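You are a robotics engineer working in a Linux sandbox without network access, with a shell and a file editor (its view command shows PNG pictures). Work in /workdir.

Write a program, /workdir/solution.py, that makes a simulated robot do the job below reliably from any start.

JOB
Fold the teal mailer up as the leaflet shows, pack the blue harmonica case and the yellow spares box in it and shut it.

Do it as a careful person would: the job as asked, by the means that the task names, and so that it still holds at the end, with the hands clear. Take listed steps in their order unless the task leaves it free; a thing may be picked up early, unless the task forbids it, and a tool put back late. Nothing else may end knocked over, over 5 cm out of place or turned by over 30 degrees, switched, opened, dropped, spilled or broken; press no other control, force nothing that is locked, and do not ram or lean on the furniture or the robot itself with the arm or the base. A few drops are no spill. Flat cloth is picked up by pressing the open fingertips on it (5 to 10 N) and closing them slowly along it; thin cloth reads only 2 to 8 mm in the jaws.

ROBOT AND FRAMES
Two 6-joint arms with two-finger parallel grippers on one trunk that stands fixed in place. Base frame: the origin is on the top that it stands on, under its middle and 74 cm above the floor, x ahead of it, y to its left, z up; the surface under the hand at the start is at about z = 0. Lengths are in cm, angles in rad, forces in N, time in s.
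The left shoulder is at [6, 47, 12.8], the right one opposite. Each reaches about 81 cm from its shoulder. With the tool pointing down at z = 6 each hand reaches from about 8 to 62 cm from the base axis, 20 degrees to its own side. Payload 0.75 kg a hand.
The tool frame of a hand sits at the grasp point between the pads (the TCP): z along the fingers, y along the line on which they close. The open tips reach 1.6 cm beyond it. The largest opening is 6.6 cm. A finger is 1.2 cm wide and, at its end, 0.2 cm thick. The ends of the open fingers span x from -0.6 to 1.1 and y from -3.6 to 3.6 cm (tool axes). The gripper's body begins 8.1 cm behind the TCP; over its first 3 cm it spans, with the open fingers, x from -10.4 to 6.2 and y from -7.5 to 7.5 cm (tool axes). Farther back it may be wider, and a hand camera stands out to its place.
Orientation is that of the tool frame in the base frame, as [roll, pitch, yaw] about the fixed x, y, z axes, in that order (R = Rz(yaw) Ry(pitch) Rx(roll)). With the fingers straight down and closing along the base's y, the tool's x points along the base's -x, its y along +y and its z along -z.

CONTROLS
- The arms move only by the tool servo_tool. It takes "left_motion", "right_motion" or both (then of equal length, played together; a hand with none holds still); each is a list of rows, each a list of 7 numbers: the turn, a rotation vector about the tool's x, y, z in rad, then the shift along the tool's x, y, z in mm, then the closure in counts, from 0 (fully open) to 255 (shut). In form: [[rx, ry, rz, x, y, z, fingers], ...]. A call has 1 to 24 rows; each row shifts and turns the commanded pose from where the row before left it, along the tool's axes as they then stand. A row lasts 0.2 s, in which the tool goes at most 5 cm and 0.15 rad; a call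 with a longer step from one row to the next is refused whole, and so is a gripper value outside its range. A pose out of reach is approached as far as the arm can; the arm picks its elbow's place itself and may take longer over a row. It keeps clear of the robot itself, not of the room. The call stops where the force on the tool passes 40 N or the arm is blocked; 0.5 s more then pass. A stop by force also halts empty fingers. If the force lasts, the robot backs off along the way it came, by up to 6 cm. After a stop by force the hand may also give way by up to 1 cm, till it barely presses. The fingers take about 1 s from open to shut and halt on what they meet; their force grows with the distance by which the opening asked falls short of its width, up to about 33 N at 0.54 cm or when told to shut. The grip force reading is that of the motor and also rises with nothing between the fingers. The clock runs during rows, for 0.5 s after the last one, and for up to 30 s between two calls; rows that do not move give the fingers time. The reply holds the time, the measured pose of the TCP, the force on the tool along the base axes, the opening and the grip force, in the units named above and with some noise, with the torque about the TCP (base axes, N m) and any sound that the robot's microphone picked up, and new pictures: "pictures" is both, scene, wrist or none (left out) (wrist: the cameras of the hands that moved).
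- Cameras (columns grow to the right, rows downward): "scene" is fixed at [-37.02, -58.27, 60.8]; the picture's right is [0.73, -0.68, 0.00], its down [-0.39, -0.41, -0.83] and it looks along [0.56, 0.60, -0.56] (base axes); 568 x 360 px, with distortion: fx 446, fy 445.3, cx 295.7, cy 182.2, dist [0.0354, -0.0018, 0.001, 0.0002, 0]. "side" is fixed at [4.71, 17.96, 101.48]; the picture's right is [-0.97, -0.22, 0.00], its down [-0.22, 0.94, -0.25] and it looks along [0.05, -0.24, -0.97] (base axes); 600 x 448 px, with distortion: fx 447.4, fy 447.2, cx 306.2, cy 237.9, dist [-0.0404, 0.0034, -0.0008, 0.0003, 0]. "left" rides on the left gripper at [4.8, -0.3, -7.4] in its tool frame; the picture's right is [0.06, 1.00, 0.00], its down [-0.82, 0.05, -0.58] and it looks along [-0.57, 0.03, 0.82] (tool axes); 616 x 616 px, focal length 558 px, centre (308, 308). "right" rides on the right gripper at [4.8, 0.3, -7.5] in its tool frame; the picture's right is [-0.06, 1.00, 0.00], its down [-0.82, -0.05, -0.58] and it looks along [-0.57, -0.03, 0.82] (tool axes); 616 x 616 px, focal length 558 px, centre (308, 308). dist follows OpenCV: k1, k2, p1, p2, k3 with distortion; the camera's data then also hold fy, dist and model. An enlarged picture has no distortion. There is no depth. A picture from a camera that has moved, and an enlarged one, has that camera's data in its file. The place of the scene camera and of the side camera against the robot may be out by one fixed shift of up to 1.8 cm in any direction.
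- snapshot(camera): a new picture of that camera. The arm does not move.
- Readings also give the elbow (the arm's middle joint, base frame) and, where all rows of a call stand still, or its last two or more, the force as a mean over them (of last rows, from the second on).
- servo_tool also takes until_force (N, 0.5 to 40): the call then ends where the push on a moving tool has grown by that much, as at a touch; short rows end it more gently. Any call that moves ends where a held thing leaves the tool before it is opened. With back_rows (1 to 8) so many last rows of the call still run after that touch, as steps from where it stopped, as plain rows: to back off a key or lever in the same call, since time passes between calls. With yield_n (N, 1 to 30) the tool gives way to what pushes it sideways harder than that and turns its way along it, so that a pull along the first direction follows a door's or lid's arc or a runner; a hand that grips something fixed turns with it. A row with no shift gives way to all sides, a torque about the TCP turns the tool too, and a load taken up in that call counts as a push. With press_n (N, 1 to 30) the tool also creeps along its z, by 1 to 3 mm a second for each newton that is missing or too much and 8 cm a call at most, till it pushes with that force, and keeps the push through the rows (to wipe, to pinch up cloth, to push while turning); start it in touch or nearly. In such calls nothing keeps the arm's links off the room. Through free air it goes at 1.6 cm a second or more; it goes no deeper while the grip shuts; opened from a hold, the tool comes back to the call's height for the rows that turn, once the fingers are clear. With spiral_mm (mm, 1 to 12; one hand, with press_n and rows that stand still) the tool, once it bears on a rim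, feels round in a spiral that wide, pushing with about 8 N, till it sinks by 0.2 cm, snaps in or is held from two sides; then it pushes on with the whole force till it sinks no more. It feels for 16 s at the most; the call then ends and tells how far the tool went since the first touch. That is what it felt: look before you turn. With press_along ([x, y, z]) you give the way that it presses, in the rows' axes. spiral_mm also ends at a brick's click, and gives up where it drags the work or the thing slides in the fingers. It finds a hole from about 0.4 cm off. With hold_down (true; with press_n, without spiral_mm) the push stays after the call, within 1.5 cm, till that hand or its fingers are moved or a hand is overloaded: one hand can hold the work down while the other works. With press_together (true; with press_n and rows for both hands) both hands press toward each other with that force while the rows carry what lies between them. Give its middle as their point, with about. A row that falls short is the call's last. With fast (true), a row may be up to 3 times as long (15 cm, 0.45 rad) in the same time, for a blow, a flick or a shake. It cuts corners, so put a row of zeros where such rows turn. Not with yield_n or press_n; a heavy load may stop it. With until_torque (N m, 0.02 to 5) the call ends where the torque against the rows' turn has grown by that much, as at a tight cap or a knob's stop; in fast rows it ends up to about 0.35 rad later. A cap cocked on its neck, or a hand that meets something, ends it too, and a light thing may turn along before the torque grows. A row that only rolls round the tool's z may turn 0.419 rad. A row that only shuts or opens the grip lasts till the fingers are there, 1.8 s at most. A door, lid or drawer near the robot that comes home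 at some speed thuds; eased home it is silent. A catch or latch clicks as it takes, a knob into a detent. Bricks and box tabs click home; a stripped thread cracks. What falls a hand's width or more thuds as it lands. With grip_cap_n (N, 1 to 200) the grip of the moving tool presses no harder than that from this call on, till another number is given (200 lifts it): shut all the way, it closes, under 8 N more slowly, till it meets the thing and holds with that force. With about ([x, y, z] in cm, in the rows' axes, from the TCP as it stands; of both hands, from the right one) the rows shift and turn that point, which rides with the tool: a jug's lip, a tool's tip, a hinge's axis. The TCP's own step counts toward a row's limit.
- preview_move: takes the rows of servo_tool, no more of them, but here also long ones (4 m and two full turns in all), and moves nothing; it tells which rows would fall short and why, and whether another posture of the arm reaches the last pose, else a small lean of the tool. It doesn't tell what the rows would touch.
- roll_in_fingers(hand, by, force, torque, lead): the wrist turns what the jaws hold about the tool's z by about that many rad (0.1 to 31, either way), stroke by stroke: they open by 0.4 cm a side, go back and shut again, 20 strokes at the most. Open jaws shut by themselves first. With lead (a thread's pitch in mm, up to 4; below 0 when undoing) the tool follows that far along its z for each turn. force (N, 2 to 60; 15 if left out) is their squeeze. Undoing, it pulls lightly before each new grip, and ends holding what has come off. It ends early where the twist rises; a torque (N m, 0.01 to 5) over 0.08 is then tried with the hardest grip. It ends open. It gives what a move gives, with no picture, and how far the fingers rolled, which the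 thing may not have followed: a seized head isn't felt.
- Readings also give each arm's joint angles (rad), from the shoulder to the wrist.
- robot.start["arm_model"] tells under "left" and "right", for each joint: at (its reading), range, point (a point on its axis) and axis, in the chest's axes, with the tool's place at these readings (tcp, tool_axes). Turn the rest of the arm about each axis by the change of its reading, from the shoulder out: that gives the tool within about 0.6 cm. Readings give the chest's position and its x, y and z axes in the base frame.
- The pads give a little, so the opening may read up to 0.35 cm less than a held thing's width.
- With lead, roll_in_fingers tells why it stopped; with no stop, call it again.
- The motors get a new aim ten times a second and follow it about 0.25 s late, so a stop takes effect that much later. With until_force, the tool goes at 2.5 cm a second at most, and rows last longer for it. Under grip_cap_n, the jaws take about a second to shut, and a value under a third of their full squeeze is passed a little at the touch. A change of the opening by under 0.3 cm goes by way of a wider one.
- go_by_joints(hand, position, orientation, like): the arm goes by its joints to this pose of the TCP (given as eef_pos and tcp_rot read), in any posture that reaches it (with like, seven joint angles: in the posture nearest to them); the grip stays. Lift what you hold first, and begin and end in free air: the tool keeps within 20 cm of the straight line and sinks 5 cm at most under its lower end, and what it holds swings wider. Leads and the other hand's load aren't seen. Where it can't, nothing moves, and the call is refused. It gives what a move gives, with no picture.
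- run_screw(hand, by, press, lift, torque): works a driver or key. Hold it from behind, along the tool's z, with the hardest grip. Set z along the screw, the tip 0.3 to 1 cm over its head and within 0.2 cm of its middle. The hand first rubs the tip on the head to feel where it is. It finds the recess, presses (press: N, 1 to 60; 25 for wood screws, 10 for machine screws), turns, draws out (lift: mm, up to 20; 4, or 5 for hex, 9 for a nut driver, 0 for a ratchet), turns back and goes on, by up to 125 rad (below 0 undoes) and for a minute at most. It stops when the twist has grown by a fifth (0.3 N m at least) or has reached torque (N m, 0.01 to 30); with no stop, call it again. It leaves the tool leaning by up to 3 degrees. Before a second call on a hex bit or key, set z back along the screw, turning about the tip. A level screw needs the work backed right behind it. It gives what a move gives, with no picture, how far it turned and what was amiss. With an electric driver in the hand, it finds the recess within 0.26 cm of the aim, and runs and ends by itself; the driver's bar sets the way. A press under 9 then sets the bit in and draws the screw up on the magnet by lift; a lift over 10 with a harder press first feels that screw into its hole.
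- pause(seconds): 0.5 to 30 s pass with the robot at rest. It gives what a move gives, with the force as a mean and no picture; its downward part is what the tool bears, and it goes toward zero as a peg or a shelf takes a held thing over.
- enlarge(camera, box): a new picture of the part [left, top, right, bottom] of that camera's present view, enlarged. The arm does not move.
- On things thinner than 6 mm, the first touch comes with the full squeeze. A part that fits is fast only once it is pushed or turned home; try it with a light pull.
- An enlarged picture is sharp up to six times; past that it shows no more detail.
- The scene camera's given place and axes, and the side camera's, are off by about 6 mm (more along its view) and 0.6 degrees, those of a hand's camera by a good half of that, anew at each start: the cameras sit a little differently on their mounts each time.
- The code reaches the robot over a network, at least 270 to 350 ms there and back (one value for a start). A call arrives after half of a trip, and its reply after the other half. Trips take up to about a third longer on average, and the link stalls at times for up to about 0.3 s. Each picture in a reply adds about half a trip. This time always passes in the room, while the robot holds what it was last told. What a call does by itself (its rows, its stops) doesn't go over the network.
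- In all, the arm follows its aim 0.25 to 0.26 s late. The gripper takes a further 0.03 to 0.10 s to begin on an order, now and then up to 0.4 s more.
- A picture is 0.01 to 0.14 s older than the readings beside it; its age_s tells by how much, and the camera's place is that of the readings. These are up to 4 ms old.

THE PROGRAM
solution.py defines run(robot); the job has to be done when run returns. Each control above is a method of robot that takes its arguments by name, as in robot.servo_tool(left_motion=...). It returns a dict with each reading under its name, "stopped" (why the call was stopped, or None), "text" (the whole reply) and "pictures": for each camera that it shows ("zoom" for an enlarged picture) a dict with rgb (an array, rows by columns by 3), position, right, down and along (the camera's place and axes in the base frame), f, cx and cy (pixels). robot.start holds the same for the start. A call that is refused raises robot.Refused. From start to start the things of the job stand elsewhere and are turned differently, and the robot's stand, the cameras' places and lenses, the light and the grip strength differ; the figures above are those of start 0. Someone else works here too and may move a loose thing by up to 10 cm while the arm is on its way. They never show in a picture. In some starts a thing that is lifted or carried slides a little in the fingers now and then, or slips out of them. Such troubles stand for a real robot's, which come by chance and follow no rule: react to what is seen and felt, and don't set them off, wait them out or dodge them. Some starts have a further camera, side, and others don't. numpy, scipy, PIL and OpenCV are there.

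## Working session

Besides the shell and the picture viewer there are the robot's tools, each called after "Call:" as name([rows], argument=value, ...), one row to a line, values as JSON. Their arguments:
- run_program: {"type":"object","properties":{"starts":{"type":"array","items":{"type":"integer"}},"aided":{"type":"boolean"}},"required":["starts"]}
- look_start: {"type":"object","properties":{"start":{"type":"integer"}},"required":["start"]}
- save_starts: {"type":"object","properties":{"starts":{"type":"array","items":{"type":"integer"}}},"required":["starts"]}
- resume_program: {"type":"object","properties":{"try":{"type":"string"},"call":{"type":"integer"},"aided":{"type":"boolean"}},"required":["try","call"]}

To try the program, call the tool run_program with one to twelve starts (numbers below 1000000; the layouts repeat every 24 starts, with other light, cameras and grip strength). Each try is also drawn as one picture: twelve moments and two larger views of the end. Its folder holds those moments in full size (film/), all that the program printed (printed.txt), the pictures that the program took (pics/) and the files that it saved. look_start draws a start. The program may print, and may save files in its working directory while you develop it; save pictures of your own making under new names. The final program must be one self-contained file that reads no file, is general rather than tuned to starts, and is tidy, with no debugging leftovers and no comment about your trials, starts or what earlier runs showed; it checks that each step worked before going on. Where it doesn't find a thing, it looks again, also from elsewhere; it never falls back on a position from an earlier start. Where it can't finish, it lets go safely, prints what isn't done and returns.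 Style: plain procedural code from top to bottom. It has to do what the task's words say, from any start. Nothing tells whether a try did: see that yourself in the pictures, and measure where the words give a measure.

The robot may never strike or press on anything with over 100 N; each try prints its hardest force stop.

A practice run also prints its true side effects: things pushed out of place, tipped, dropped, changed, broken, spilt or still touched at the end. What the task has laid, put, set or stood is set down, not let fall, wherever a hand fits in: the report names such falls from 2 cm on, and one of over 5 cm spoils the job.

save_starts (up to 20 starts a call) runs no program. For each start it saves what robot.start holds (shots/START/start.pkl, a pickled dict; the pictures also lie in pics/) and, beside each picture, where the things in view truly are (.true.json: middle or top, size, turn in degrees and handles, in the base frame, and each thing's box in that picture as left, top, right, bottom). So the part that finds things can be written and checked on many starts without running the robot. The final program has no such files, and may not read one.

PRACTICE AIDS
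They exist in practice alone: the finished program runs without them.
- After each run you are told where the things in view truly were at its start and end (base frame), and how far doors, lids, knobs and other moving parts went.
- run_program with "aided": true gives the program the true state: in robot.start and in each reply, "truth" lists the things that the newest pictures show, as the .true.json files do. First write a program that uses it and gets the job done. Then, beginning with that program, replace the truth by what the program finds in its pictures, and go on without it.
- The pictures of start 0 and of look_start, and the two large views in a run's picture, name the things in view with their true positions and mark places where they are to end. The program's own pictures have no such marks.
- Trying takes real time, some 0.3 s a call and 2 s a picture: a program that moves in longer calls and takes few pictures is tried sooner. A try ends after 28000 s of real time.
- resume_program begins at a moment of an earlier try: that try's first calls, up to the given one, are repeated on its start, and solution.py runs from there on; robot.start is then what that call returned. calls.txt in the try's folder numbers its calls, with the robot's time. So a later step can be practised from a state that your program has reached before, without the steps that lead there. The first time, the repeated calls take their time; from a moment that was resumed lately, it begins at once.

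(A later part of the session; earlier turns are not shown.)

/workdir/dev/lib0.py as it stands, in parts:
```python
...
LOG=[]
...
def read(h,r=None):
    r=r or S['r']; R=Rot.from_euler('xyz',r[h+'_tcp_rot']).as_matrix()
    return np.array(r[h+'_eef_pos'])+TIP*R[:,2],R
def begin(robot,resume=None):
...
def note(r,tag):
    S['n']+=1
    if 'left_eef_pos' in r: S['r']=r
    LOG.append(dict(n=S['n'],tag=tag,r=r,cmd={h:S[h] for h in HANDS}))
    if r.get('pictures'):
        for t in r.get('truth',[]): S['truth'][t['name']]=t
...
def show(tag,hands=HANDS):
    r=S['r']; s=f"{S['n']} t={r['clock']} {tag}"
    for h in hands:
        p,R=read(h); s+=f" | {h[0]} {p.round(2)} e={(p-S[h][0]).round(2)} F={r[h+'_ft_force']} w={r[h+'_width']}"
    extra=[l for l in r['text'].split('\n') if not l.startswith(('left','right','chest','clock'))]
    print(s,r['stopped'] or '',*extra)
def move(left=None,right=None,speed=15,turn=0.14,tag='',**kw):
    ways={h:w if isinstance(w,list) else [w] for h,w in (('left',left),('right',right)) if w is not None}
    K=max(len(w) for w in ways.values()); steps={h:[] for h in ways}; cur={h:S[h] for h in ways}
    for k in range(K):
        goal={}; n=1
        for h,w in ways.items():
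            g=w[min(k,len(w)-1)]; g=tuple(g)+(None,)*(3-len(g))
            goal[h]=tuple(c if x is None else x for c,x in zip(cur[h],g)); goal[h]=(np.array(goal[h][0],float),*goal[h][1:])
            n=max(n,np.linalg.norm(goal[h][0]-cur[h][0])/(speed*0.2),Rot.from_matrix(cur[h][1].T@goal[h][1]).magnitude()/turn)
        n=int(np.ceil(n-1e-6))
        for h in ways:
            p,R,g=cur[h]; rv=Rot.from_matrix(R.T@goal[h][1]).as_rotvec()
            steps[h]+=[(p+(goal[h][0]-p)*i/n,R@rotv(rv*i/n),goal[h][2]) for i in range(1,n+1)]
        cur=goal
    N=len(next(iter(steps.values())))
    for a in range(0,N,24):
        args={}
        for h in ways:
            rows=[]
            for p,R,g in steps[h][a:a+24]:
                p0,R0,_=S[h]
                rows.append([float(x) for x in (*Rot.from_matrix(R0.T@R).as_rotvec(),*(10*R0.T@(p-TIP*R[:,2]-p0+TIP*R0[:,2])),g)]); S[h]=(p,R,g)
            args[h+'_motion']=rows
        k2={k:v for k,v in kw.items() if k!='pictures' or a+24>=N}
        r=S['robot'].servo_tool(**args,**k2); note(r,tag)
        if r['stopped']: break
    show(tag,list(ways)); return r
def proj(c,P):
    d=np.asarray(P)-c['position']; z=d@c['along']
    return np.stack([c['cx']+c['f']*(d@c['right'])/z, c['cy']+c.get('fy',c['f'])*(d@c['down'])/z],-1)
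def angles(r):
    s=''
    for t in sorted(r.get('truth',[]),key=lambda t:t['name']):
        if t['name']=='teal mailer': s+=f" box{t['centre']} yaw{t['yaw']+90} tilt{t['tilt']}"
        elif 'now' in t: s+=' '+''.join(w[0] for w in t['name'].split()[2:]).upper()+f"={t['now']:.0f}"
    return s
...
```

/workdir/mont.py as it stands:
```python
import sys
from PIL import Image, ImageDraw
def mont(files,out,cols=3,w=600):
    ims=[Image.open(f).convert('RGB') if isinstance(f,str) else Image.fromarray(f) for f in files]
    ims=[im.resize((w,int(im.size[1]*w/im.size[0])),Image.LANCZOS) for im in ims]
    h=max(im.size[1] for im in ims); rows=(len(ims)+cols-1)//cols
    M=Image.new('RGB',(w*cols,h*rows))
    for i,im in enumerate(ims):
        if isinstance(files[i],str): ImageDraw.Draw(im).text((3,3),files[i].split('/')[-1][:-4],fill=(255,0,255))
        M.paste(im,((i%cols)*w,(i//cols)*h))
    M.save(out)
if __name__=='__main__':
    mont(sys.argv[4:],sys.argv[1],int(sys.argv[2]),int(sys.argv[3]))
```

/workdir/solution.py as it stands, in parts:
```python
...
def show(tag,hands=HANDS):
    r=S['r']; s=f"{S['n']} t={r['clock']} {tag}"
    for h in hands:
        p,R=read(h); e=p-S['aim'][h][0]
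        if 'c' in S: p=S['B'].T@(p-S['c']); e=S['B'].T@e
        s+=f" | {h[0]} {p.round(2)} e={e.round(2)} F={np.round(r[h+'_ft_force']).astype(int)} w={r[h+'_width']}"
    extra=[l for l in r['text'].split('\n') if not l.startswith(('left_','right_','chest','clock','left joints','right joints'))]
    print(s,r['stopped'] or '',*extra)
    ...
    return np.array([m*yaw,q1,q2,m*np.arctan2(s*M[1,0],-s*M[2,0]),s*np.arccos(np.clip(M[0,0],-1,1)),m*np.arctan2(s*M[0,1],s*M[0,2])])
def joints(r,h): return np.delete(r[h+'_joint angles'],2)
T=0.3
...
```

View /workdir/v/a.png

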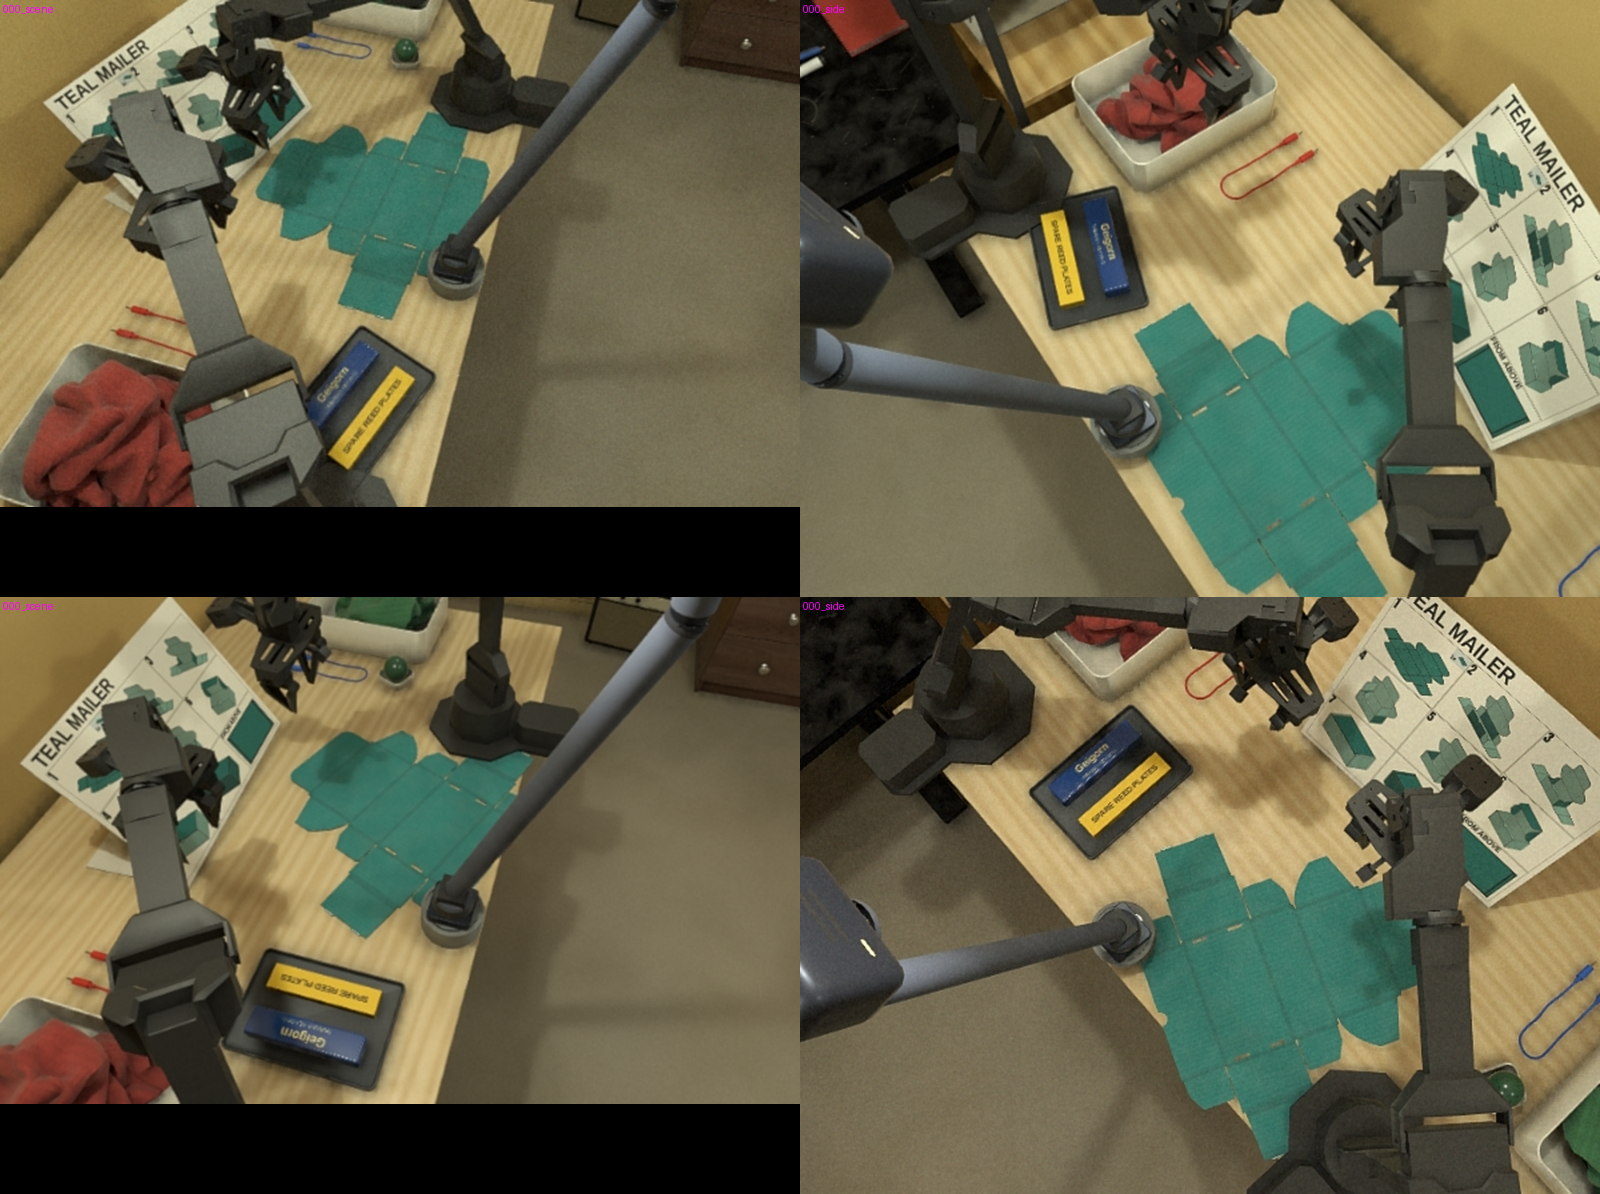

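```bash
cd /workdir; mkdir -p src old; mv an*.py rect.py dev/e[1-5].py dev/lib0.py old/ ; 
cat > src/a_geom.py <<'E'
"""Folds the teal mailer, packs the two goods into it and shuts it.

Lengths are in cm, angles of the card and the tool in degrees, joint angles in rad.
A hand's position is that of its fingertips. The mailer's own axes are u (toward
the lid), v (to the left of that) and z, from the middle of its floor.
"""
import cv2
import numpy as np
from scipy import ndimage
from scipy.optimize import least_squares
from scipy.spatial.transform import Rotation

HANDS = ('left', 'right')
SIDE = {'left': 1, 'right': -1}
OTHER = {'left': 'right', 'right': 'left'}


# ---------------------------------------------------------------- geometry

def sind(a):
    return np.sin(np.radians(a))


def cosd(a):
    return np.cos(np.radians(a))


def unit(v):
    return np.asarray(v, float) / np.linalg.norm(v)


def turn_x(a):
    c, s = np.cos(a), np.sin(a)
    return np.array([[1, 0, 0], [0, c, -s], [0, s, c]])


def turn_y(a):
    c, s = np.cos(a), np.sin(a)
    return np.array([[c, 0, s], [0, 1, 0], [-s, 0, c]])


def turn_z(a):
    c, s = np.cos(a), np.sin(a)
    return np.array([[c, -s, 0], [s, c, 0], [0, 0, 1]])


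def turn(vector):
    return cv2.Rodrigues(np.array(vector, float))[0]


def turn_between(R0, R1):
    return Rotation.from_matrix(R0.T @ R1).as_rotvec()


def lean(azimuth, elevation, roll):
    """Tool axes with the wrist in that direction from the tips; at roll 0 the camera is underneath."""
    a, e, r = np.radians([azimuth, 90 - elevation, roll])
    return turn_z(a) @ turn_y(e) @ turn_z(r) @ np.diag([1., -1, -1])

E
cat > src/b_card.py <<'E'

# ---------------------------------------------------------------- the card

CARD = 0.3
HALF_U, HALF_V, WALL = 5.65, 10.32, 7.3
EAR_V, LID_V, LID_U, TUCK_U = 10.0, 9.2, 12.95, 23.92


def mirrored(half):
    return half + [(u, -v) for u, v in half[::-1]]


def oblong(u0, u1, v0, v1):
    return [(u0, v0), (u1, v0), (u1, v1), (u0, v1)]


def cut_panels():
    """name: (parent, point on the crease, axis of the crease, outline), all in the flat blank."""
    panels = {
        'floor': (None, None, None, oblong(-HALF_U, HALF_U, -HALF_V, HALF_V)),
        'front': ('floor', (-HALF_U, 0), (0, 1), mirrored(
            [(-HALF_U, EAR_V), (-LID_U, EAR_V), (-LID_U, 1.1), (-12.2, 0.8), (-11.85, 0.01)])),
        'back': ('floor', (HALF_U, 0), (0, -1), oblong(HALF_U, LID_U, -EAR_V, EAR_V)),
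        'lid': ('back', (LID_U, 0), (0, -1), oblong(LID_U, TUCK_U, -LID_V, LID_V)),
        'tuck': ('lid', (TUCK_U, 0), (0, -1), mirrored(
            [(TUCK_U, 8.72), (28.2, 8.72), (29.1, 8.55), (29.85, 8.05), (30.35, 7.3), (30.52, 6.4)]))}
    ear = [(5.95, EAR_V), (5.95, 14.8), (6.35, 15.2), (11.1, 15.2), (12.5, 12.8), (12.7, EAR_V)]
    wing = [(13.2, LID_V), (13.3, 10.1), (13.65, 11.1), (14.25, 12.2), (15.1, 13.3), (16.3, 14.45),
            (17.8, 15.55), (20.95, 15.55), (23.2, LID_V)]
    for side, s in SIDE.items():
        for name, parent, v, outline in (
                ('back ear', 'back', EAR_V, ear),
                ('front ear', 'front', EAR_V, [(-u, v) for u, v in ear]),
                ('wing', 'lid', LID_V, wing),
                ('outer', 'floor', HALF_V, oblong(-5.75, 5.75, HALF_V, 17.62)),
                ('top', side + ' outer', 17.62, oblong(-5.35, 5.35, 17.62, 18.3)),
                ('inner', side + ' top', 18.3, [(-5.33, 18.3), (5.33, 18.3), (5.05, 25.4), (-5.05, 25.4)])):
            panels[f'{side} {name}'] = (parent, (0, s * v), (s, 0), [(a, s * b) for a, b in outline])
    return panels


PANELS = cut_panels()
BOX = {'place': np.zeros(3), 'folds': {}}


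def box_frame(place=None):
    x, y, heading = BOX['place'] if place is None else place
    return turn_z(np.radians(heading)), np.array([x, y, 0.])


def panel_frames(folds):
    """For each panel the turn and shift that take it from the flat blank's mid-plane to the mailer's axes."""
    frames = {'floor': (np.eye(3), np.array([0, 0, CARD / 2]))}
    for name, (parent, point, axis, _) in list(PANELS.items())[1:]:
        R, t = frames[parent]
        point = np.array([*point, 0.])
        H = turn(np.radians(folds.get(name, 0)) * np.array([*axis, 0.]))
        frames[name] = (R @ H, t + R @ (point - H @ point))
    return frames


def on_panel(name, folds, point):
    R, t = panel_frames(folds)[name]
    return R @ point + t

E
cat > src/c_arm.py <<'E'

# ---------------------------------------------------------------- the arms

TIP, OPEN = 1.6, 6.6
UPPER_ARM, ELBOW_KINK, FOREARM, HAND = np.hypot(30, 6), np.arctan2(6, 30), 30.0, 21.6
LOW = np.array([-3.054, -1.815, 0.035, -3.054, -1.832, -3.054])
HIGH = np.array([3.054, 1.221, 3.106, 3.054, 2.199, 3.054])
SLACK = np.array([2.5, 17, 7, 3.5, 4, 3.5]) / 1000
STIFFNESS = np.array([145, 200, 330, 100, 133, 30]) * 100.0
ARM = {hand: {} for hand in HANDS}
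LAST = {}


def shoulder(hand):
    return np.array([6, 47 * SIDE[hand], 12.8])


def forward(hand, q):
    """Fingertips, tool axes, and a point on and the axis of each joint."""
    m = -SIDE[hand]
    base = turn_z(m * q[0])
    upper = base @ turn_y(q[1])
    elbow = shoulder(hand) + upper @ [6, 0, 30]
    fore = upper @ turn_y(q[2] - np.pi / 2)
    wrist = elbow + FOREARM * fore[:, 0]
    rolled = fore @ turn_x(m * q[3])
    bent = rolled @ turn_y(q[4])
    R = bent @ turn_x(m * q[5]) @ turn_y(np.pi / 2)
    points = [shoulder(hand), shoulder(hand), elbow, wrist, wrist, wrist]
    axes = [m * base[:, 2], base[:, 1], base[:, 1], m * fore[:, 0], rolled[:, 1], m * bent[:, 0]]
    return wrist + HAND * R[:, 2], R, np.array(points), np.array(axes)


def inverse(hand, tip, R, near=None):
    """Joint angles for that pose; of the two postures of the wrist the one nearer to `near`."""
    m = -SIDE[hand]
    w = tip - HAND * R[:, 2] - shoulder(hand)
    d = min(np.linalg.norm(w), UPPER_ARM + FOREARM - 0.01)
    yaw = np.arctan2(w[1], w[0])
    rise = np.arccos((UPPER_ARM ** 2 + d * d - FOREARM ** 2) / (2 * UPPER_ARM * d))
    q1 = np.arctan2(np.hypot(w[0], w[1]), w[2]) - rise - ELBOW_KINK
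    q2 = np.pi - np.arccos((UPPER_ARM ** 2 + FOREARM ** 2 - d * d) / (2 * UPPER_ARM * FOREARM)) + ELBOW_KINK
    M = (turn_z(yaw) @ turn_y(q1 + q2 - np.pi / 2)).T @ R @ turn_y(-np.pi / 2)
    both = [np.array([m * yaw, q1, q2, m * np.arctan2(s * M[1, 0], -s * M[2, 0]),
                      s * np.arccos(np.clip(M[0, 0], -1, 1)), m * np.arctan2(s * M[0, 1], s * M[0, 2])])
            for s in (1, -1)]
    return both[0] if near is None else min(both, key=lambda q: np.abs(q - near).sum())


def read_joints(hand, reply=None):
    reply = reply or LAST
    R = Rotation.from_euler('xyz', reply[hand + '_tcp_rot']).as_matrix()
    return inverse(hand, reply[hand + '_eef_pos'] + TIP * R[:, 2], R, np.delete(reply[hand + '_joint angles'], 2))


def hand_pose(hand):
    """Where the hand truly is: the readings, with the joints' zero errors taken out."""
    return forward(hand, read_joints(hand) + ARM[hand]['zero'])[:2]


def take_over(hand, opening):
    """Go on from where the arm is read to be."""
    arm, q = ARM[hand], read_joints(hand)
    arm.update(sent=forward(hand, q)[:2], q=q + arm['zero'], aim=(*hand_pose(hand), opening, np.zeros(3)),
               lag=np.zeros(6), travel=np.zeros(6), trim=np.zeros(6))


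def wake(robot):
    LAST.update(robot.start)
    for hand in HANDS:
        ARM[hand].update(zero=np.zeros(6), sag=np.zeros(6))
        take_over(hand, OPEN)


def next_row(hand, aim):
    """The row for that aim, led by as much as joint friction, sag and the wanted push will hold the arm back."""
    arm = ARM[hand]
    tip, R, opening, push = aim
    q = inverse(hand, tip, R, arm['q'])
    step = q - arm['q']
    lag = np.clip(arm['lag'] + step / 0.002, -1, 1)
    travel = np.where(np.abs(lag) < 1, 0, arm['travel'] * (lag == arm['lag']) + np.abs(step))
    trim = arm['trim'] * np.exp(-np.abs(step).max() / 0.3) * np.clip(1 - np.abs(lag - arm['lag']), 0, 1)
    _, _, points, axes = forward(hand, q)
    strain = np.sum(axes * np.cross(tip - points, push), axis=1) / STIFFNESS
    tip1, R1 = forward(hand, q - arm['zero'] + SLACK * lag + trim + arm['sag'] + strain)[:2]
    tip0, R0 = arm['sent']
    arm.update(sent=(tip1, R1), q=q, aim=aim, lag=lag, travel=travel, trim=trim)
    shift = R0.T @ (tip1 - TIP * R1[:, 2] - tip0 + TIP * R0[:, 2])
    return [float(x) for x in (*turn_between(R0, R1), *(10 * shift), round(255 * (1 - opening / OPEN)))]


def play(robot, tracks, **options):
    """Send one aim a row for each hand. False if the robot stopped on the way."""
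    LAST['heard'] = ''
    for first in range(0, max(map(len, tracks.values())), 24):
        rows = {hand + '_motion': [next_row(hand, aim) for aim in track[first:first + 24]]
                for hand, track in tracks.items()}
        LAST.update(robot.servo_tool(**rows, **options))
        LAST['heard'] += LAST['text']
        for hand in tracks:
            arm = ARM[hand]
            if LAST['stopped']:
                take_over(hand, arm['aim'][2])
            elif not arm['aim'][3].any():
                miss = arm['q'] - arm['zero'] - read_joints(hand)
                gain = np.where(arm['travel'] > 0.015, [.3, .6, .4, .2, .3, .2], 0)
                arm['sag'] = np.clip(arm['sag'] + gain * miss, -0.02, 0.02)
        if LAST['stopped']:
            return False
    return True


def between(hand, start, q0, goal, by_joints):
    """The poses from one aim to the next, as a function of the share gone."""
    q1 = inverse(hand, *goal[:2])
    swing = turn_between(start[1], goal[1])
    return lambda t: (start[0] + t * (goal[0] - start[0]),
                      forward(hand, q0 + t * (q1 - q0))[1] if by_joints else start[1] @ turn(t * swing),
                      goal[2], start[3] + t * (goal[3] - start[3]))


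def move(robot, ways, speed=15, by_joints=False, **options):
    """Take each hand through its list of aims (tips, axes, opening, push), in step with the other hand."""
    tracks = {hand: [ARM[hand]['aim']] for hand in ways}
    for k in range(max(map(len, ways.values()))):
        paths, rows = {}, 1
        for hand, way in ways.items():
            start, goal = tracks[hand][-1], way[min(k, len(way) - 1)]
            paths[hand] = between(hand, start, inverse(hand, *start[:2]), goal, by_joints)
            axes = [paths[hand](t)[1] for t in np.linspace(0, 1, 9)]
            swing = 8 * max(np.linalg.norm(turn_between(a, b)) for a, b in zip(axes, axes[1:]))
            rows = max(rows, np.linalg.norm(goal[0] - start[0]) / (0.2 * speed), swing / 0.115)
        rows = int(np.ceil(rows - 1e-6))
        for hand in ways:
            tracks[hand] += [paths[hand](i / rows) for i in range(1, rows + 1)]
    return play(robot, {hand: track[1:] for hand, track in tracks.items()}, **options)


def settle(robot, *hands, within=0.15):
    """Work off what the arms still miss their aims by."""
    for _ in range(3):
        off = [h for h in hands if np.linalg.norm(hand_pose(h)[0] - ARM[h]['aim'][0]) > within]
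        if not off:
            return
        for hand in off:
            arm = ARM[hand]
            miss = arm['q'] - arm['zero'] - read_joints(hand)
            lag = np.where(np.abs(miss) > 0.002, np.sign(miss), arm['lag'])
            arm.update(trim=np.where(np.abs(lag - arm['lag']) < 0.5, arm['trim'] + 0.9 * miss, 0), lag=lag)
        play(robot, {hand: [ARM[hand]['aim']] * 2 for hand in off})


def aim_at(point, R, opening=0.0, push=(0, 0, 0), finger=0, place=None):
    """An aim from figures in the mailer's axes; with `finger` (1 or -1) the point is that finger's tip."""
    B, origin = box_frame(place)
    return origin + B @ (point - R @ [0.3, finger * (opening / 2 + 0.1), 0]), B @ R, opening, B @ push


def shifted(hand, shift, opening=None):
    """The hand's present aim, moved along the base's axes and without any push."""
    tip, R, now, _ = ARM[hand]['aim']
    return tip + shift, R, now if opening is None else opening, np.zeros(3)

E
cat > dev/harness.py <<'E'

# ---- development harness
import pickle, copy, sys, traceback, time
np.set_printoptions(precision=2, suppress=True, linewidth=200)
DQ9={'left':np.radians([0.53,0.64,-0.75,-1.99,0.57,1.57]),'right':np.radians([-0.47,0.48,-0.31,-0.33,1.38,-2.16])}
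TRUTH={}; LOG=[]; DEV={}
STATE=[k for k in ('ARM','BOX','TRUTH','DEV','CAL','ROOM') if k in globals()]
TN={'back wall':'back','front wall':'front','lid':'lid','tuck flap':'tuck'}
for s_ in HANDS:
    for a_,b_ in (('back ear',)*2,('front ear',)*2,('lid wing','wing'),('outer wall','outer'),('wall top','top'),('inner wall','inner')): TN[f'{s_} {a_}']=f'{s_} {b_}'
def angles(r):
    s=''
    for t in sorted(r.get('truth',[]),key=lambda t:t['name']):
        if t['name']=='teal mailer': s+=f" box{t['centre']} yaw{t['yaw']+90:.0f}"+(f" tilt{t['tilt']}" if t['tilt'] else '')
        elif 'now' in t and abs(t['now'])>=1.5: s+=' '+''.join(w[0] for w in t['name'].split()[2:]).upper()+f"={t['now']:.0f}"
    return s
class Logged:
    def __init__(s,robot,n=0): s.r=robot; s.start=robot.start; s.Refused=robot.Refused; s.n=n
    def __getattr__(s,name):
        f=getattr(s.r,name)
        def call(**kw):
            st=[fr for fr in traceback.extract_stack()[:-1] if fr.name not in ('play','move','<listcomp>','<dictcomp>')]
            tag='/'.join(fr.name for fr in st[-2:] if fr.name not in('run','main'))+f':{st[-1].lineno}'
            DEV['tag']=tag
            r=f(**kw); s.n+=1
            for t in r.get('truth',[]) if r.get('pictures') else []: TRUTH[t['name']]=t
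            LOG.append(dict(n=s.n,tag=tag,r=r,aim={h:ARM[h]['aim'] for h in HANDS},box=copy.deepcopy(BOX)))
            line=f"{s.n} t={r.get('clock')} {tag}"
            if name=='servo_tool':
                LAST.update(r); B,c=box_frame()
                for h in HANDS:
                    if h+'_motion' in kw:
                        p,R=hand_pose(h); e=B.T@(p-ARM[h]['aim'][0]); p=B.T@(p+0.3*R[:,0]-c)
                        f1=lambda v,d:' '.join(f'{x:.{d}f}' for x in v)
                        line+=f" | {h[0]} {f1(p,1)} e {f1(e*10,0)} F {f1(r[h+'_ft_force'],0)} w {r[h+'_width']:.2f}"
                line+=' '+' '.join(l for l in r['text'].split('\n') if not l.startswith(('left_','right_','chest','clock','left joints','right joints')))
            if r.get('pictures'): line+=' '+str(kw.get('camera',''))+angles(r)
            if not DEV.get('quiet'): print(line)
            return r
        return call
def mark(robot,name):
    LOG.append(dict(mark=name,n=robot.n,state=copy.deepcopy({k:globals()[k] for k in STATE})))
    print(f'=== mark {name} at call {robot.n}')
def zoom(robot,P=(3,0,4),rad=20,cam='side'):
    B,o=box_frame(); P=o+B@P
    c=DEV['cams'][cam]; d=P-c['position']; z=d@c['along']; q=[c['cx']+c['f']*(d@c['right'])/z,c['cy']+c['f']*(d@c['down'])/z]
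    k=rad*c['f']/np.linalg.norm(d); H,W=c['rgb'].shape[:2]
    return robot.enlarge(camera=cam,box=[int(np.clip(q[0]-k*1.3,0,W-20)),int(np.clip(q[1]-k*0.9,0,H-20)),int(np.clip(q[0]+k*1.3,20,W)),int(np.clip(q[1]+k*0.9,20,H))])
def true_box():
    t=TRUTH['teal mailer']; BOX['place']=np.array([*t['centre'][:2],t['yaw']+90.])
def run(robot):
    robot=Logged(robot); stage=None
    if RESUME:
        import glob
        e=[e for e in pickle.load(open(glob.glob(f'/workdir/runs/{RESUME[0]}*/log.pkl')[0],'rb')) if e.get('mark')==RESUME[1]][-1]
        for k,v in e['state'].items(): globals()[k].update(v)
        LAST.update(robot.start); robot.n=e['n']; stage=RESUME[1]; LOG.append(e)
    else:
        DEV['cams']=robot.start['pictures']; TRUTH.update({t['name']:t for t in robot.start.get('truth',[])}); wake(robot)
        LOG.append(dict(n=0,tag='start',r=robot.start))
    try:
        names=[f.__name__ for f in STEPS]
        for f in STEPS[names.index(stage)+1 if stage else 0:]:
            f(robot); mark(robot,f.__name__)
    except Exception: traceback.print_exc(file=sys.stdout)
    finally:
        if not DEV.get('dry'): pickle.dump(LOG,open('log.pkl','wb')); print('\n'*3000)
E
cat > dry.py <<'E'
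"""dry run of solution.py with an ideal robot: reach and clearances for each call"""
import sys,pickle,json,glob,numpy as np
from scipy.spatial import cKDTree
G={}; exec(open('/workdir/solution.py').read(),G); globals().update({k:v for k,v in G.items() if not k.startswith('__')})
def grid(x,y,s,d=1.1):
    ax=[np.linspace(a,b,max(2,int((b-a)/d)+1)) for a,b in (x,y,s)]
    P=np.stack(np.meshgrid(*ax,indexing='ij'),-1); m=np.ones(P.shape[:3],bool); m[1:-1,1:-1,1:-1]=False
    return P[m]*[1,1,-1]
PARTS={'rail':grid((-2.3,2.3),(-7.5,7.5),(9.2,11.3)),'cam':grid((4.1,6.2),(-1.5,1.5),(8.7,10.5)),'block':np.vstack([grid((-11.7,-6.5),(-2.2,2.2),(11.2,15.3)),grid((-6.5,-2),(-2.2,2.2),(11.5,13))]),'body':grid((-4,2.5),(-3.5,3.5),(11.3,23),1.6)}
def cloud(h,q,w):
    tip,R,pts,_=forward(h,q)
    out={k:tip+v@R.T for k,v in PARTS.items()}
    F=[]
    for s in (3,4,5,6,7,8):
        x0,x1=np.interp(s,[0,6.7,9],[-.2,-2.6,-2.3]),np.interp(s,[0,6.7,9],[.85,2.8,2.3]); y=np.interp(s,[0,4,5.5,7],[.15,1.85,2.4,2.6])
        F+=[[x,g*(w/2+yy),-s] for g in (1,-1) for x in (x0,0,x1) for yy in (0.1*s,y)]
    out['finger']=tip+np.array(F)@R.T
    d=unit(pts[3]-pts[2]); a=unit(np.cross(d,[0.01,0,1])); b=np.cross(d,a)
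    out['fore']=np.array([pts[2]+d*t+3.3*(a*np.cos(k)+b*np.sin(k)) for t in np.arange(0,31,2.) for k in np.arange(0,6.2,.785)])
    return out
def panel_gap(P):
    B,o=box_frame(); P=(P-o)@B; best=(9,'')
    for n,(R,t) in panel_frames(BOX['folds']).items():
        L=(P-t)@R; poly=np.array(PANELS[n][3],np.float32); lo,hi=poly.min(0)-2,poly.max(0)+2
        for p in L[(np.abs(L[:,2])<2)&(L[:,:2]>lo).all(1)&(L[:,:2]<hi).all(1)]:
            d=np.hypot(max(0,-cv2.pointPolygonTest(poly,(float(p[0]),float(p[1])),True)),p[2])
            best=min(best,(d,n))
    return best
class Dry:
    class Refused(Exception): pass
    def __init__(s,n):
        s.start=pickle.load(open(f'/workdir/shots/{n}/start.pkl','rb')); s.t=0
        s.start['truth']=[t for f in glob.glob(f'/workdir/shots/{n}/pics/*.true.json') for t in (lambda d:d if isinstance(d,list) else d.get('things',d.get('truth')))(json.load(open(f)))]
    def reply(s):
        r=dict(clock=round(s.t,1),stopped=None,text='',pictures={})
        for h in HANDS:
            q=ARM[h]['q']-ARM[h]['zero']; p,R=forward(h,q)[:2]
            r.update({h+'_eef_pos':p-TIP*R[:,2],h+'_tcp_rot':Rotation.from_matrix(R).as_euler('xyz'),h+'_joint angles':np.insert(q,2,0),h+'_ft_force':[0,0,0],h+'_width':ARM[h]['aim'][2],h+'_grip_force':0})
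        return r
    def servo_tool(s,**kw):
        n=max(len(v) for v in ROWS.values()); s.t+=0.2*n+0.9; W={}
        def low(k,v,lim,what=''):
            if v<lim and (k not in W or v<W[k][0]): W[k]=(v,f'{what}@{i+1}/{n}')
        for i in range(n):
            C={}
            for h in HANDS:
                q,aim,dq=ROWS[h][i] if ROWS[h] else (ARM[h]['q'],ARM[h]['aim'],0)
                C[h]=cloud(h,q,aim[2])
                if not ROWS[h]: continue
                r=kw[h+'_motion'][i]; low(h[0]+' ROW',0.15-np.linalg.norm(r[:3]),0)
                m=np.minimum(q-LOW,HIGH-q); low(h[0]+' limit',m.min(),0.1,f'q{m.argmin()+1}'); low(h[0]+' q5',abs(q[4]),0.25); low(h[0]+' -jump',-dq,-0.4)
                low(h[0]+' -reach',-np.linalg.norm(forward(h,q)[0]-aim[0]),-0.01)
                low(h[0]+' -elbow',-q[2],-2.55)
                for k,P in C[h].items():
                    if k!='finger': low(h[0]+' table',P[:,2].min(),1.2,k)
                    low(h[0]+' mast',(np.hypot(P[:,0],P[:,1])-np.where(P[:,2]<9,5,2.2)).min(),3,k)
                    if k!='fore': low(h[0]+' base',(np.hypot(P[:,0]-6,np.abs(P[:,1])-47)-np.where(P[:,2]<3,10.5,7)).min(),3,k)
                    Q=P[(P[:,2]<28)&(P[:,1]<18)&(P[:,1]>-44)]
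                    if len(Q): low(h[0]+' leaflet',(40+0.55*Q[:,2]-Q[:,0]).min(),1.5,k)
                    Q=P[(P[:,1]>11)&(P[:,0]<30)]
                    if len(Q) and k!='finger': low(h[0]+' goods',Q[:,2].min()-3.2,1.2,k)
                    d,nm=panel_gap(P)
                    if k!='finger': low(h[0]+' card',d,0.9,k+'-'+nm)
            T=cKDTree(np.vstack(list(C['right'].values())))
            for k,P in C['left'].items(): low('arms',T.query(P)[0].min(),3,k)
        print(f"t={s.t:.0f} {DEV['tag']} "+' '.join(f"{h[0]}q{np.degrees(ARM[h]['q']).round().astype(int)}".replace('  ',' ').replace('  ',' ') for h in HANDS if ROWS[h] and VERB),'; '.join(f'{k} {v:.2f} {w}' for k,(v,w) in W.items())) if W or VERB else 0
        for h in HANDS: ROWS[h].clear()
        return s.reply()
    def __getattr__(s,name): return lambda **kw:s.reply()
ROWS={h:[] for h in HANDS}; VERB='-v' in sys.argv
def nr(h,aim,f=G['next_row']):
    q0=ARM[h]['q']; r=f(h,aim); ROWS[h].append((ARM[h]['q'],aim,np.abs(ARM[h]['q']-q0).max())); return r
G['next_row']=nr; G['RESUME']=None; DEV.update(dry=True,quiet=True)
tb=G['true_box']; G['true_box']=lambda:tb() if not BOX['place'].any() else None
if __name__=='__main__': run(Dry(int(sys.argv[1])))
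E
cat > mk.sh <<'E'
#!/bin/bash
# usage: mk.sh experiment [run mark]
cd /workdir; (cat src/*.py dev/harness.py dev/$1.py; if [ -n "$2" ]; then echo "RESUME=('$2','$3')"; else echo "RESUME=None"; fi) > solution.py
[ -n "$2" ] && grep -H "mark $3 " runs/$2*/printed.txt; python3 -c "compile(open('solution.py').read(),'s','exec')"
E
chmod +x mk.sh
cat > last.sh <<'E'
#!/bin/bash
# usage: last.sh cols width cut -> prints the last run's log and makes v/a.png of its pictures
d=${D:-$(ls -d /workdir/runs/* | tail -1)}; echo $d
grep -v '^$' $d/printed.txt | grep -v "/settle:" | cut -c1-${3:-210}
cd $d/pics; F=$(ls *.png | grep -v '^000' ); [ -n "$F" ] && python3 /workdir/mont.py /workdir/v/a.png ${1:-4} ${2:-350} $F
E
cat > dev/e6.py <<'E'
def V(*a): return np.array(a,float)
def travel(robot,goals,**kw): return move(robot,{h:g if isinstance(g,list) else [g] for h,g in goals.items()},by_joints=True,speed=20,**kw)
def hold(robot,h,uv,R,force=11):
    move(robot,{h:[aim_at(V(*uv,1.3),R,OPEN)]}); settle(robot,h,within=0.3)
    move(robot,{h:[aim_at(V(*uv,0.35),R,OPEN),aim_at(V(*uv,0.35),R,OPEN,V(0,0,-force))]},speed=3)
def pry(robot,h,hinge,az,r,el,roll,upto=45):
    out=V(cosd(az),sind(az),0); up=V(0,0,1); H=V(*hinge,0.12); R=lean(az,el,roll)
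    move(robot,{h:[aim_at(H+out*(r+0.8)+up,R)]}); settle(robot,h,within=0.2)
    arc=lambda a,r,F:aim_at(H+r*(out*cosd(a)+up*sind(a)),R,push=-F*(out*cosd(a)+up*sind(a)))
    move(robot,{h:[aim_at(H+out*(r+0.8),R,push=-2*up),aim_at(H+out*(r+0.05),R,push=-7*out-up)]+[arc(a,r+0.05,7) for a in range(3,upto+1,3)]},speed=2)
    zoom(robot,H+out*r,12)
    move(robot,{h:[arc(upto,r+0.9,0),arc(upto/2,r+1.2,0)]},speed=5)
def setup(robot):
    true_box()
    for h in HANDS: ARM[h]['zero']=DQ9[h]; take_over(h,OPEN)
    Rh=lean(-90,70,0)
    travel(robot,{'left':aim_at(V(9,17,8),lean(90,65,90)),'right':aim_at(V(-1,-3,8),Rh,OPEN)})
    hold(robot,'right',(-1,-3),Rh)
def back_up(robot):
    pry(robot,'left',(9.5,10),90,5.2,65,90,54); zoom(robot,(9,14,1),12)
    flat=lean(50,0,90)
    def ear(bw,e,d,w,f=0):
        folds={'back':bw,'left back ear':e}; R=panel_frames(folds)['left back ear'][0]@flat
        return aim_at(on_panel('left back ear',folds,V(9.2,15.2,0)+d*flat[:,2]),R,w,finger=f)
    R0=ear(0,52,0,0)[1]; B,o=box_frame(); R0=B.T@R0; f=-np.sign(R0[2,1])
    R1=lean(90,45,90)
    move(robot,{'left':[aim_at(V(9.3,16.3,0.3),R1,3.5,finger=f)]},speed=6); settle(robot,'left')
    move(robot,{'left':[aim_at(V(9.3,14.2,0.35),R1,3.5,finger=f),aim_at(V(9.3,13.2,1.5),R1,3.5,finger=f),aim_at(V(9.3,12.3,2.1),R1,3.5,finger=f)]},speed=3); zoom(robot,(9,14,1),12)
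    def ear(bw,e,phi,w=0,f=0,out=0):
        folds={'back':bw,'left back ear':e}; fl=lean(90-phi,0,90); R=panel_frames(folds)['left back ear'][0]@fl
        return aim_at(on_panel('left back ear',folds,V(9.3,13,-0.25*abs(f))-out*fl[:,2]),R,w,finger=f)
    move(robot,{'left':[ear(0,45,0,w,f) for w in (3,2.5,2,1.5,1,0.6)]+[ear(0,45,0)]*3},speed=3); zoom(robot,(9,14,1),12)
    move(robot,{'right':[shifted('right',V(0,0,2)),shifted('right',V(-8,-6,8))]})
    move(robot,{'left':[ear(b,45-b*0.1,0) for b in range(5,46,5)]},speed=4); zoom(robot)
    move(robot,{'left':[ear(b,40,0) for b in range(50,71,5)]},speed=4); zoom(robot)
    move(robot,{'left':[ear(70,40,0,1.2)]*2+[ear(70,40-a*0.6,a,1.2) for a in range(5,41,5)]+[ear(70,16,40)]*2},speed=4); zoom(robot)
    move(robot,{'left':[ear(b,16-(b-70)*0.4,40) for b in range(75,91,5)]},speed=4); zoom(robot)
    move(robot,{'left':[ear(b,16-(b-70)*0.4,40) for b in range(95,121,5)]},speed=4); zoom(robot)
    move(robot,{'left':[ear(b,16-(b-70)*0.4,40) for b in range(110,69,-10)]+[ear(70,16,40,2)]*2+[ear(70,16,40,2,out=6)]},speed=6); zoom(robot)
STEPS=[setup,back_up]
E
./mk.sh e6; time python3 dry.py 9 -v
```

```text
t=4 setup/travel:357 lq[ 64 13 104 17 43 51] rq[ 78 -16 136 5 41 -12] 
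t=5 setup/hold:359 rq[ 78 -7 143 7 24 -15] 
t=7 setup/hold:360 rq[ 78 -5 143 8 22 -16] 
=== mark setup at call 3
t=8 back_up/pry:363 lq[ 65 21 106 22 33 45] 
t=14 back_up/pry:365 lq[66 22 97 17 40 52] 
t=15 back_up/pry:367 lq[ 65 19 104 20 36 48] 
t=17 back_up:382 lq[ 61 20 118 85 22 -18] l goods -0.39 rail@4/4
t=20 back_up:383 lq[ 64 22 109 70 21 0] l goods -0.38 rail@1/9
t=22 back_up:387 lq[ 63 22 112 77 21 -8] 
t=24 back_up:388 rq[101 -30 146 -7 45 18] 
t=27 back_up:389 lq[ 81 20 126 34 -32 16] l q5 0.15 @4/9; l -jump -2.65 @5/9; l goods 0.65 rail@9/9
t=29 back_up:390 lq[ 90 28 127 42 -58 -1] l goods -0.32 rail@5/5; l mast 0.86 rail@5/5; l table 0.21 cam@5/5; l card 0.06 cam-left inner@5/5
t=32 back_up:391 lq[ 66 17 117 -95 -21 101] l mast 0.86 rail@1/12; l goods -0.32 rail@1/12; l table 0.21 cam@1/12; l card 0.06 cam-left inner@1/12; l -jump -0.55 @9/12
t=34 back_up:392 lq[ 71 15 122 -56 -12 47] l q5 0.22 @4/4
t=36 back_up:393 lq[ 80 16 127 18 -17 -51] l q5 0.21 @1/6
t=40 back_up:394 lq[ 62 6 124 -107 -24 112] l q5 0.20 @5/17
=== mark back_up at call 26
real	0m1.444s
user	0m1.446s
sys	0m0.097s
```

```bash
cd /workdir; cat > /tmp/s.py <<'E'
import sys; sys.path.insert(0,'/workdir')
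from dry import *
BOX['place']=np.array([9,-18,0.])
for phi in (30,45):
  print('phi',phi,'cols e=',list(range(-10,71,10)),' q5/q4/clear')
  for bw in range(0,136,15):
    row=[]
    for e in range(-10,71,10):
        folds={'back':bw,'left back ear':e}; fl=lean(90-phi,0,90); R=panel_frames(folds)['left back ear'][0]@fl
        a=aim_at(on_panel('left back ear',folds,V(9.3,13,0)),R); q=inverse('left',*a[:2]); C=cloud('left',q,0)
        P=np.vstack([v for k,v in C.items() if k!='finger'])
        Q=P[(P[:,1]>11)&(P[:,0]<30)]
        c=min(P[:,2].min(),Q[:,2].min()-3.2,(np.hypot(P[:,0],P[:,1])-np.where(P[:,2]<9,5,2.2)).min()-1)
        row.append(f'{np.degrees(q[4]):3.0f}/{np.degrees(q[3]):4.0f}/{c:4.1f}')
    print(f'{bw:3d}',' '.join(row))
E
python3 /tmp/s.py
```

```text
phi 30 cols e= [-10, 0, 10, 20, 30, 40, 50, 60, 70]  q5/q4/clear
  0  88/ 116/-10.7  79/ 113/-7.3  70/ 107/-5.6  62/  99/-3.6  56/  88/-1.5  53/  74/ 0.6  55/  60/ 2.7  62/  47/ 4.8  71/  38/ 5.7
 15  80/ 111/-7.3  70/ 110/-5.4  60/ 106/-3.3  51/  99/-1.0  44/  86/ 1.3  40/  68/ 3.3  43/  49/ 5.4  50/  34/ 7.3  61/  24/ 9.2
 30  71/ 108/-4.8  61/ 109/-3.1  50/ 107/-1.2  39/ 101/ 0.9  30/  86/ 3.0  26/  59/ 5.1  31/  31/ 7.2  41/  15/ 8.0  54/   7/ 8.0
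 45  62/ 106/-1.9  51/ 110/-0.5  40/ 111/ 1.0  27/ 108/ 2.7  16/  90/ 4.4  13/  32/ 4.8  23/  -2/ 4.2  36/ -12/ 4.6  50/ -14/ 4.1
 60  52/ 107/ 0.7  41/ 115/ 1.9  30/ 123/ 3.1  17/ 133/ 4.3   4/ 169/ 3.6  11/ -57/ 1.6  25/ -45/ 0.3  39/ -40/-1.2  53/ -36/-1.9
 75  41/ 111/ 2.0  32/ 126/ 2.6  22/ 148/ 1.6  16/-173/ 1.8  17/-121/ 0.5  25/ -89/-0.2  36/ -72/-2.4  48/ -61/-3.1  59/ -54/-3.1
 90  31/ 122/ 3.0  25/ 149/ 1.7  23/-176/-0.4  26/-142/-2.4  32/-117/-4.7  40/ -98/-4.2  49/ -85/-4.9  59/ -75/-4.6  69/ -67/-4.6
105  23/ 145/ 1.0  25/-179/-1.0  32/-152/-2.8  39/-132/-4.9  47/-117/-5.7  55/-104/-5.3  63/ -93/-5.5  71/ -85/-5.5  80/ -78/-5.7
120  23/-179/-0.7  33/-157/-2.7  43/-141/-4.4  53/-129/-5.3  61/-118/-5.7  69/-109/-5.8  76/-100/-5.8  83/ -93/-5.6  90/ -88/-5.3
135  31/-154/-2.9  44/-145/-3.5  56/-137/-5.2  66/-129/-5.8  74/-121/-5.9  81/-114/-5.9  88/-107/-6.0  94/-102/-6.9 100/ -98/-7.5
phi 45 cols e= [-10, 0, 10, 20, 30, 40, 50, 60, 70]  q5/q4/clear
  0  91/ 100/-9.4  85/  96/-7.3  80/  92/-5.9  75/  85/-4.3  72/  78/-2.5  72/  69/-0.7  74/  61/ 0.6  79/  53/ 1.2  86/  47/ 1.7
 15  83/  93/-6.6  76/  91/-4.8  69/  86/-2.9  64/  80/-1.0  61/  71/ 0.7  60/  61/ 2.5  62/  52/ 4.3  68/  43/ 6.0  76/  36/ 6.8
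 30  73/  88/-3.5  65/  86/-2.0  58/  82/-0.2  52/  74/ 1.7  48/  64/ 3.6  48/  52/ 5.4  51/  39/ 7.1  57/  29/ 8.6  66/  22/10.2
 45  62/  83/-0.2  53/  82/ 1.0  45/  77/ 2.4  39/  68/ 4.0  35/  54/ 5.6  35/  37/ 7.2  40/  22/ 7.5  49/  11/ 7.1  59/   5/ 7.1
 60  49/  79/ 3.1  40/  78/ 4.0  31/  73/ 5.0  24/  59/ 6.1  21/  34/ 5.6  25/   9/ 5.4  34/  -5/ 4.4  44/ -12/ 3.5  56/ -14/ 2.9
 75  36/  74/ 4.6  26/  74/ 5.2  16/  65/ 4.9  10/  27/ 3.3  15/ -19/ 1.9  24/ -33/ 0.8  35/ -36/-0.7  46/ -35/-2.5  58/ -34/-3.0
 90  21/  68/ 4.0  10/  66/ 1.7   3/ -19/-0.4  12/ -68/-2.1  23/ -68/-2.5  33/ -64/-1.4  44/ -59/-3.5  54/ -55/-3.9  64/ -51/-3.8
105   6/  39/ 0.8   6/ -90/-1.1  17/ -96/-2.7  27/ -92/-4.8  37/ -86/-5.2  46/ -80/-5.3  55/ -74/-5.3  64/ -69/-5.0  73/ -64/-5.6
120  12/ -91/-2.5  22/-104/-4.2  33/-104/-5.7  42/-100/-5.6  51/ -95/-5.7  59/ -89/-5.3  67/ -84/-5.3  75/ -79/-5.4  83/ -75/-5.4
135  28/-102/-3.9  38/-107/-5.1  48/-107/-5.6  57/-105/-5.9  65/-101/-5.8  72/ -97/-5.8  79/ -92/-5.6  86/ -89/-5.5  93/ -85/-5.8
```

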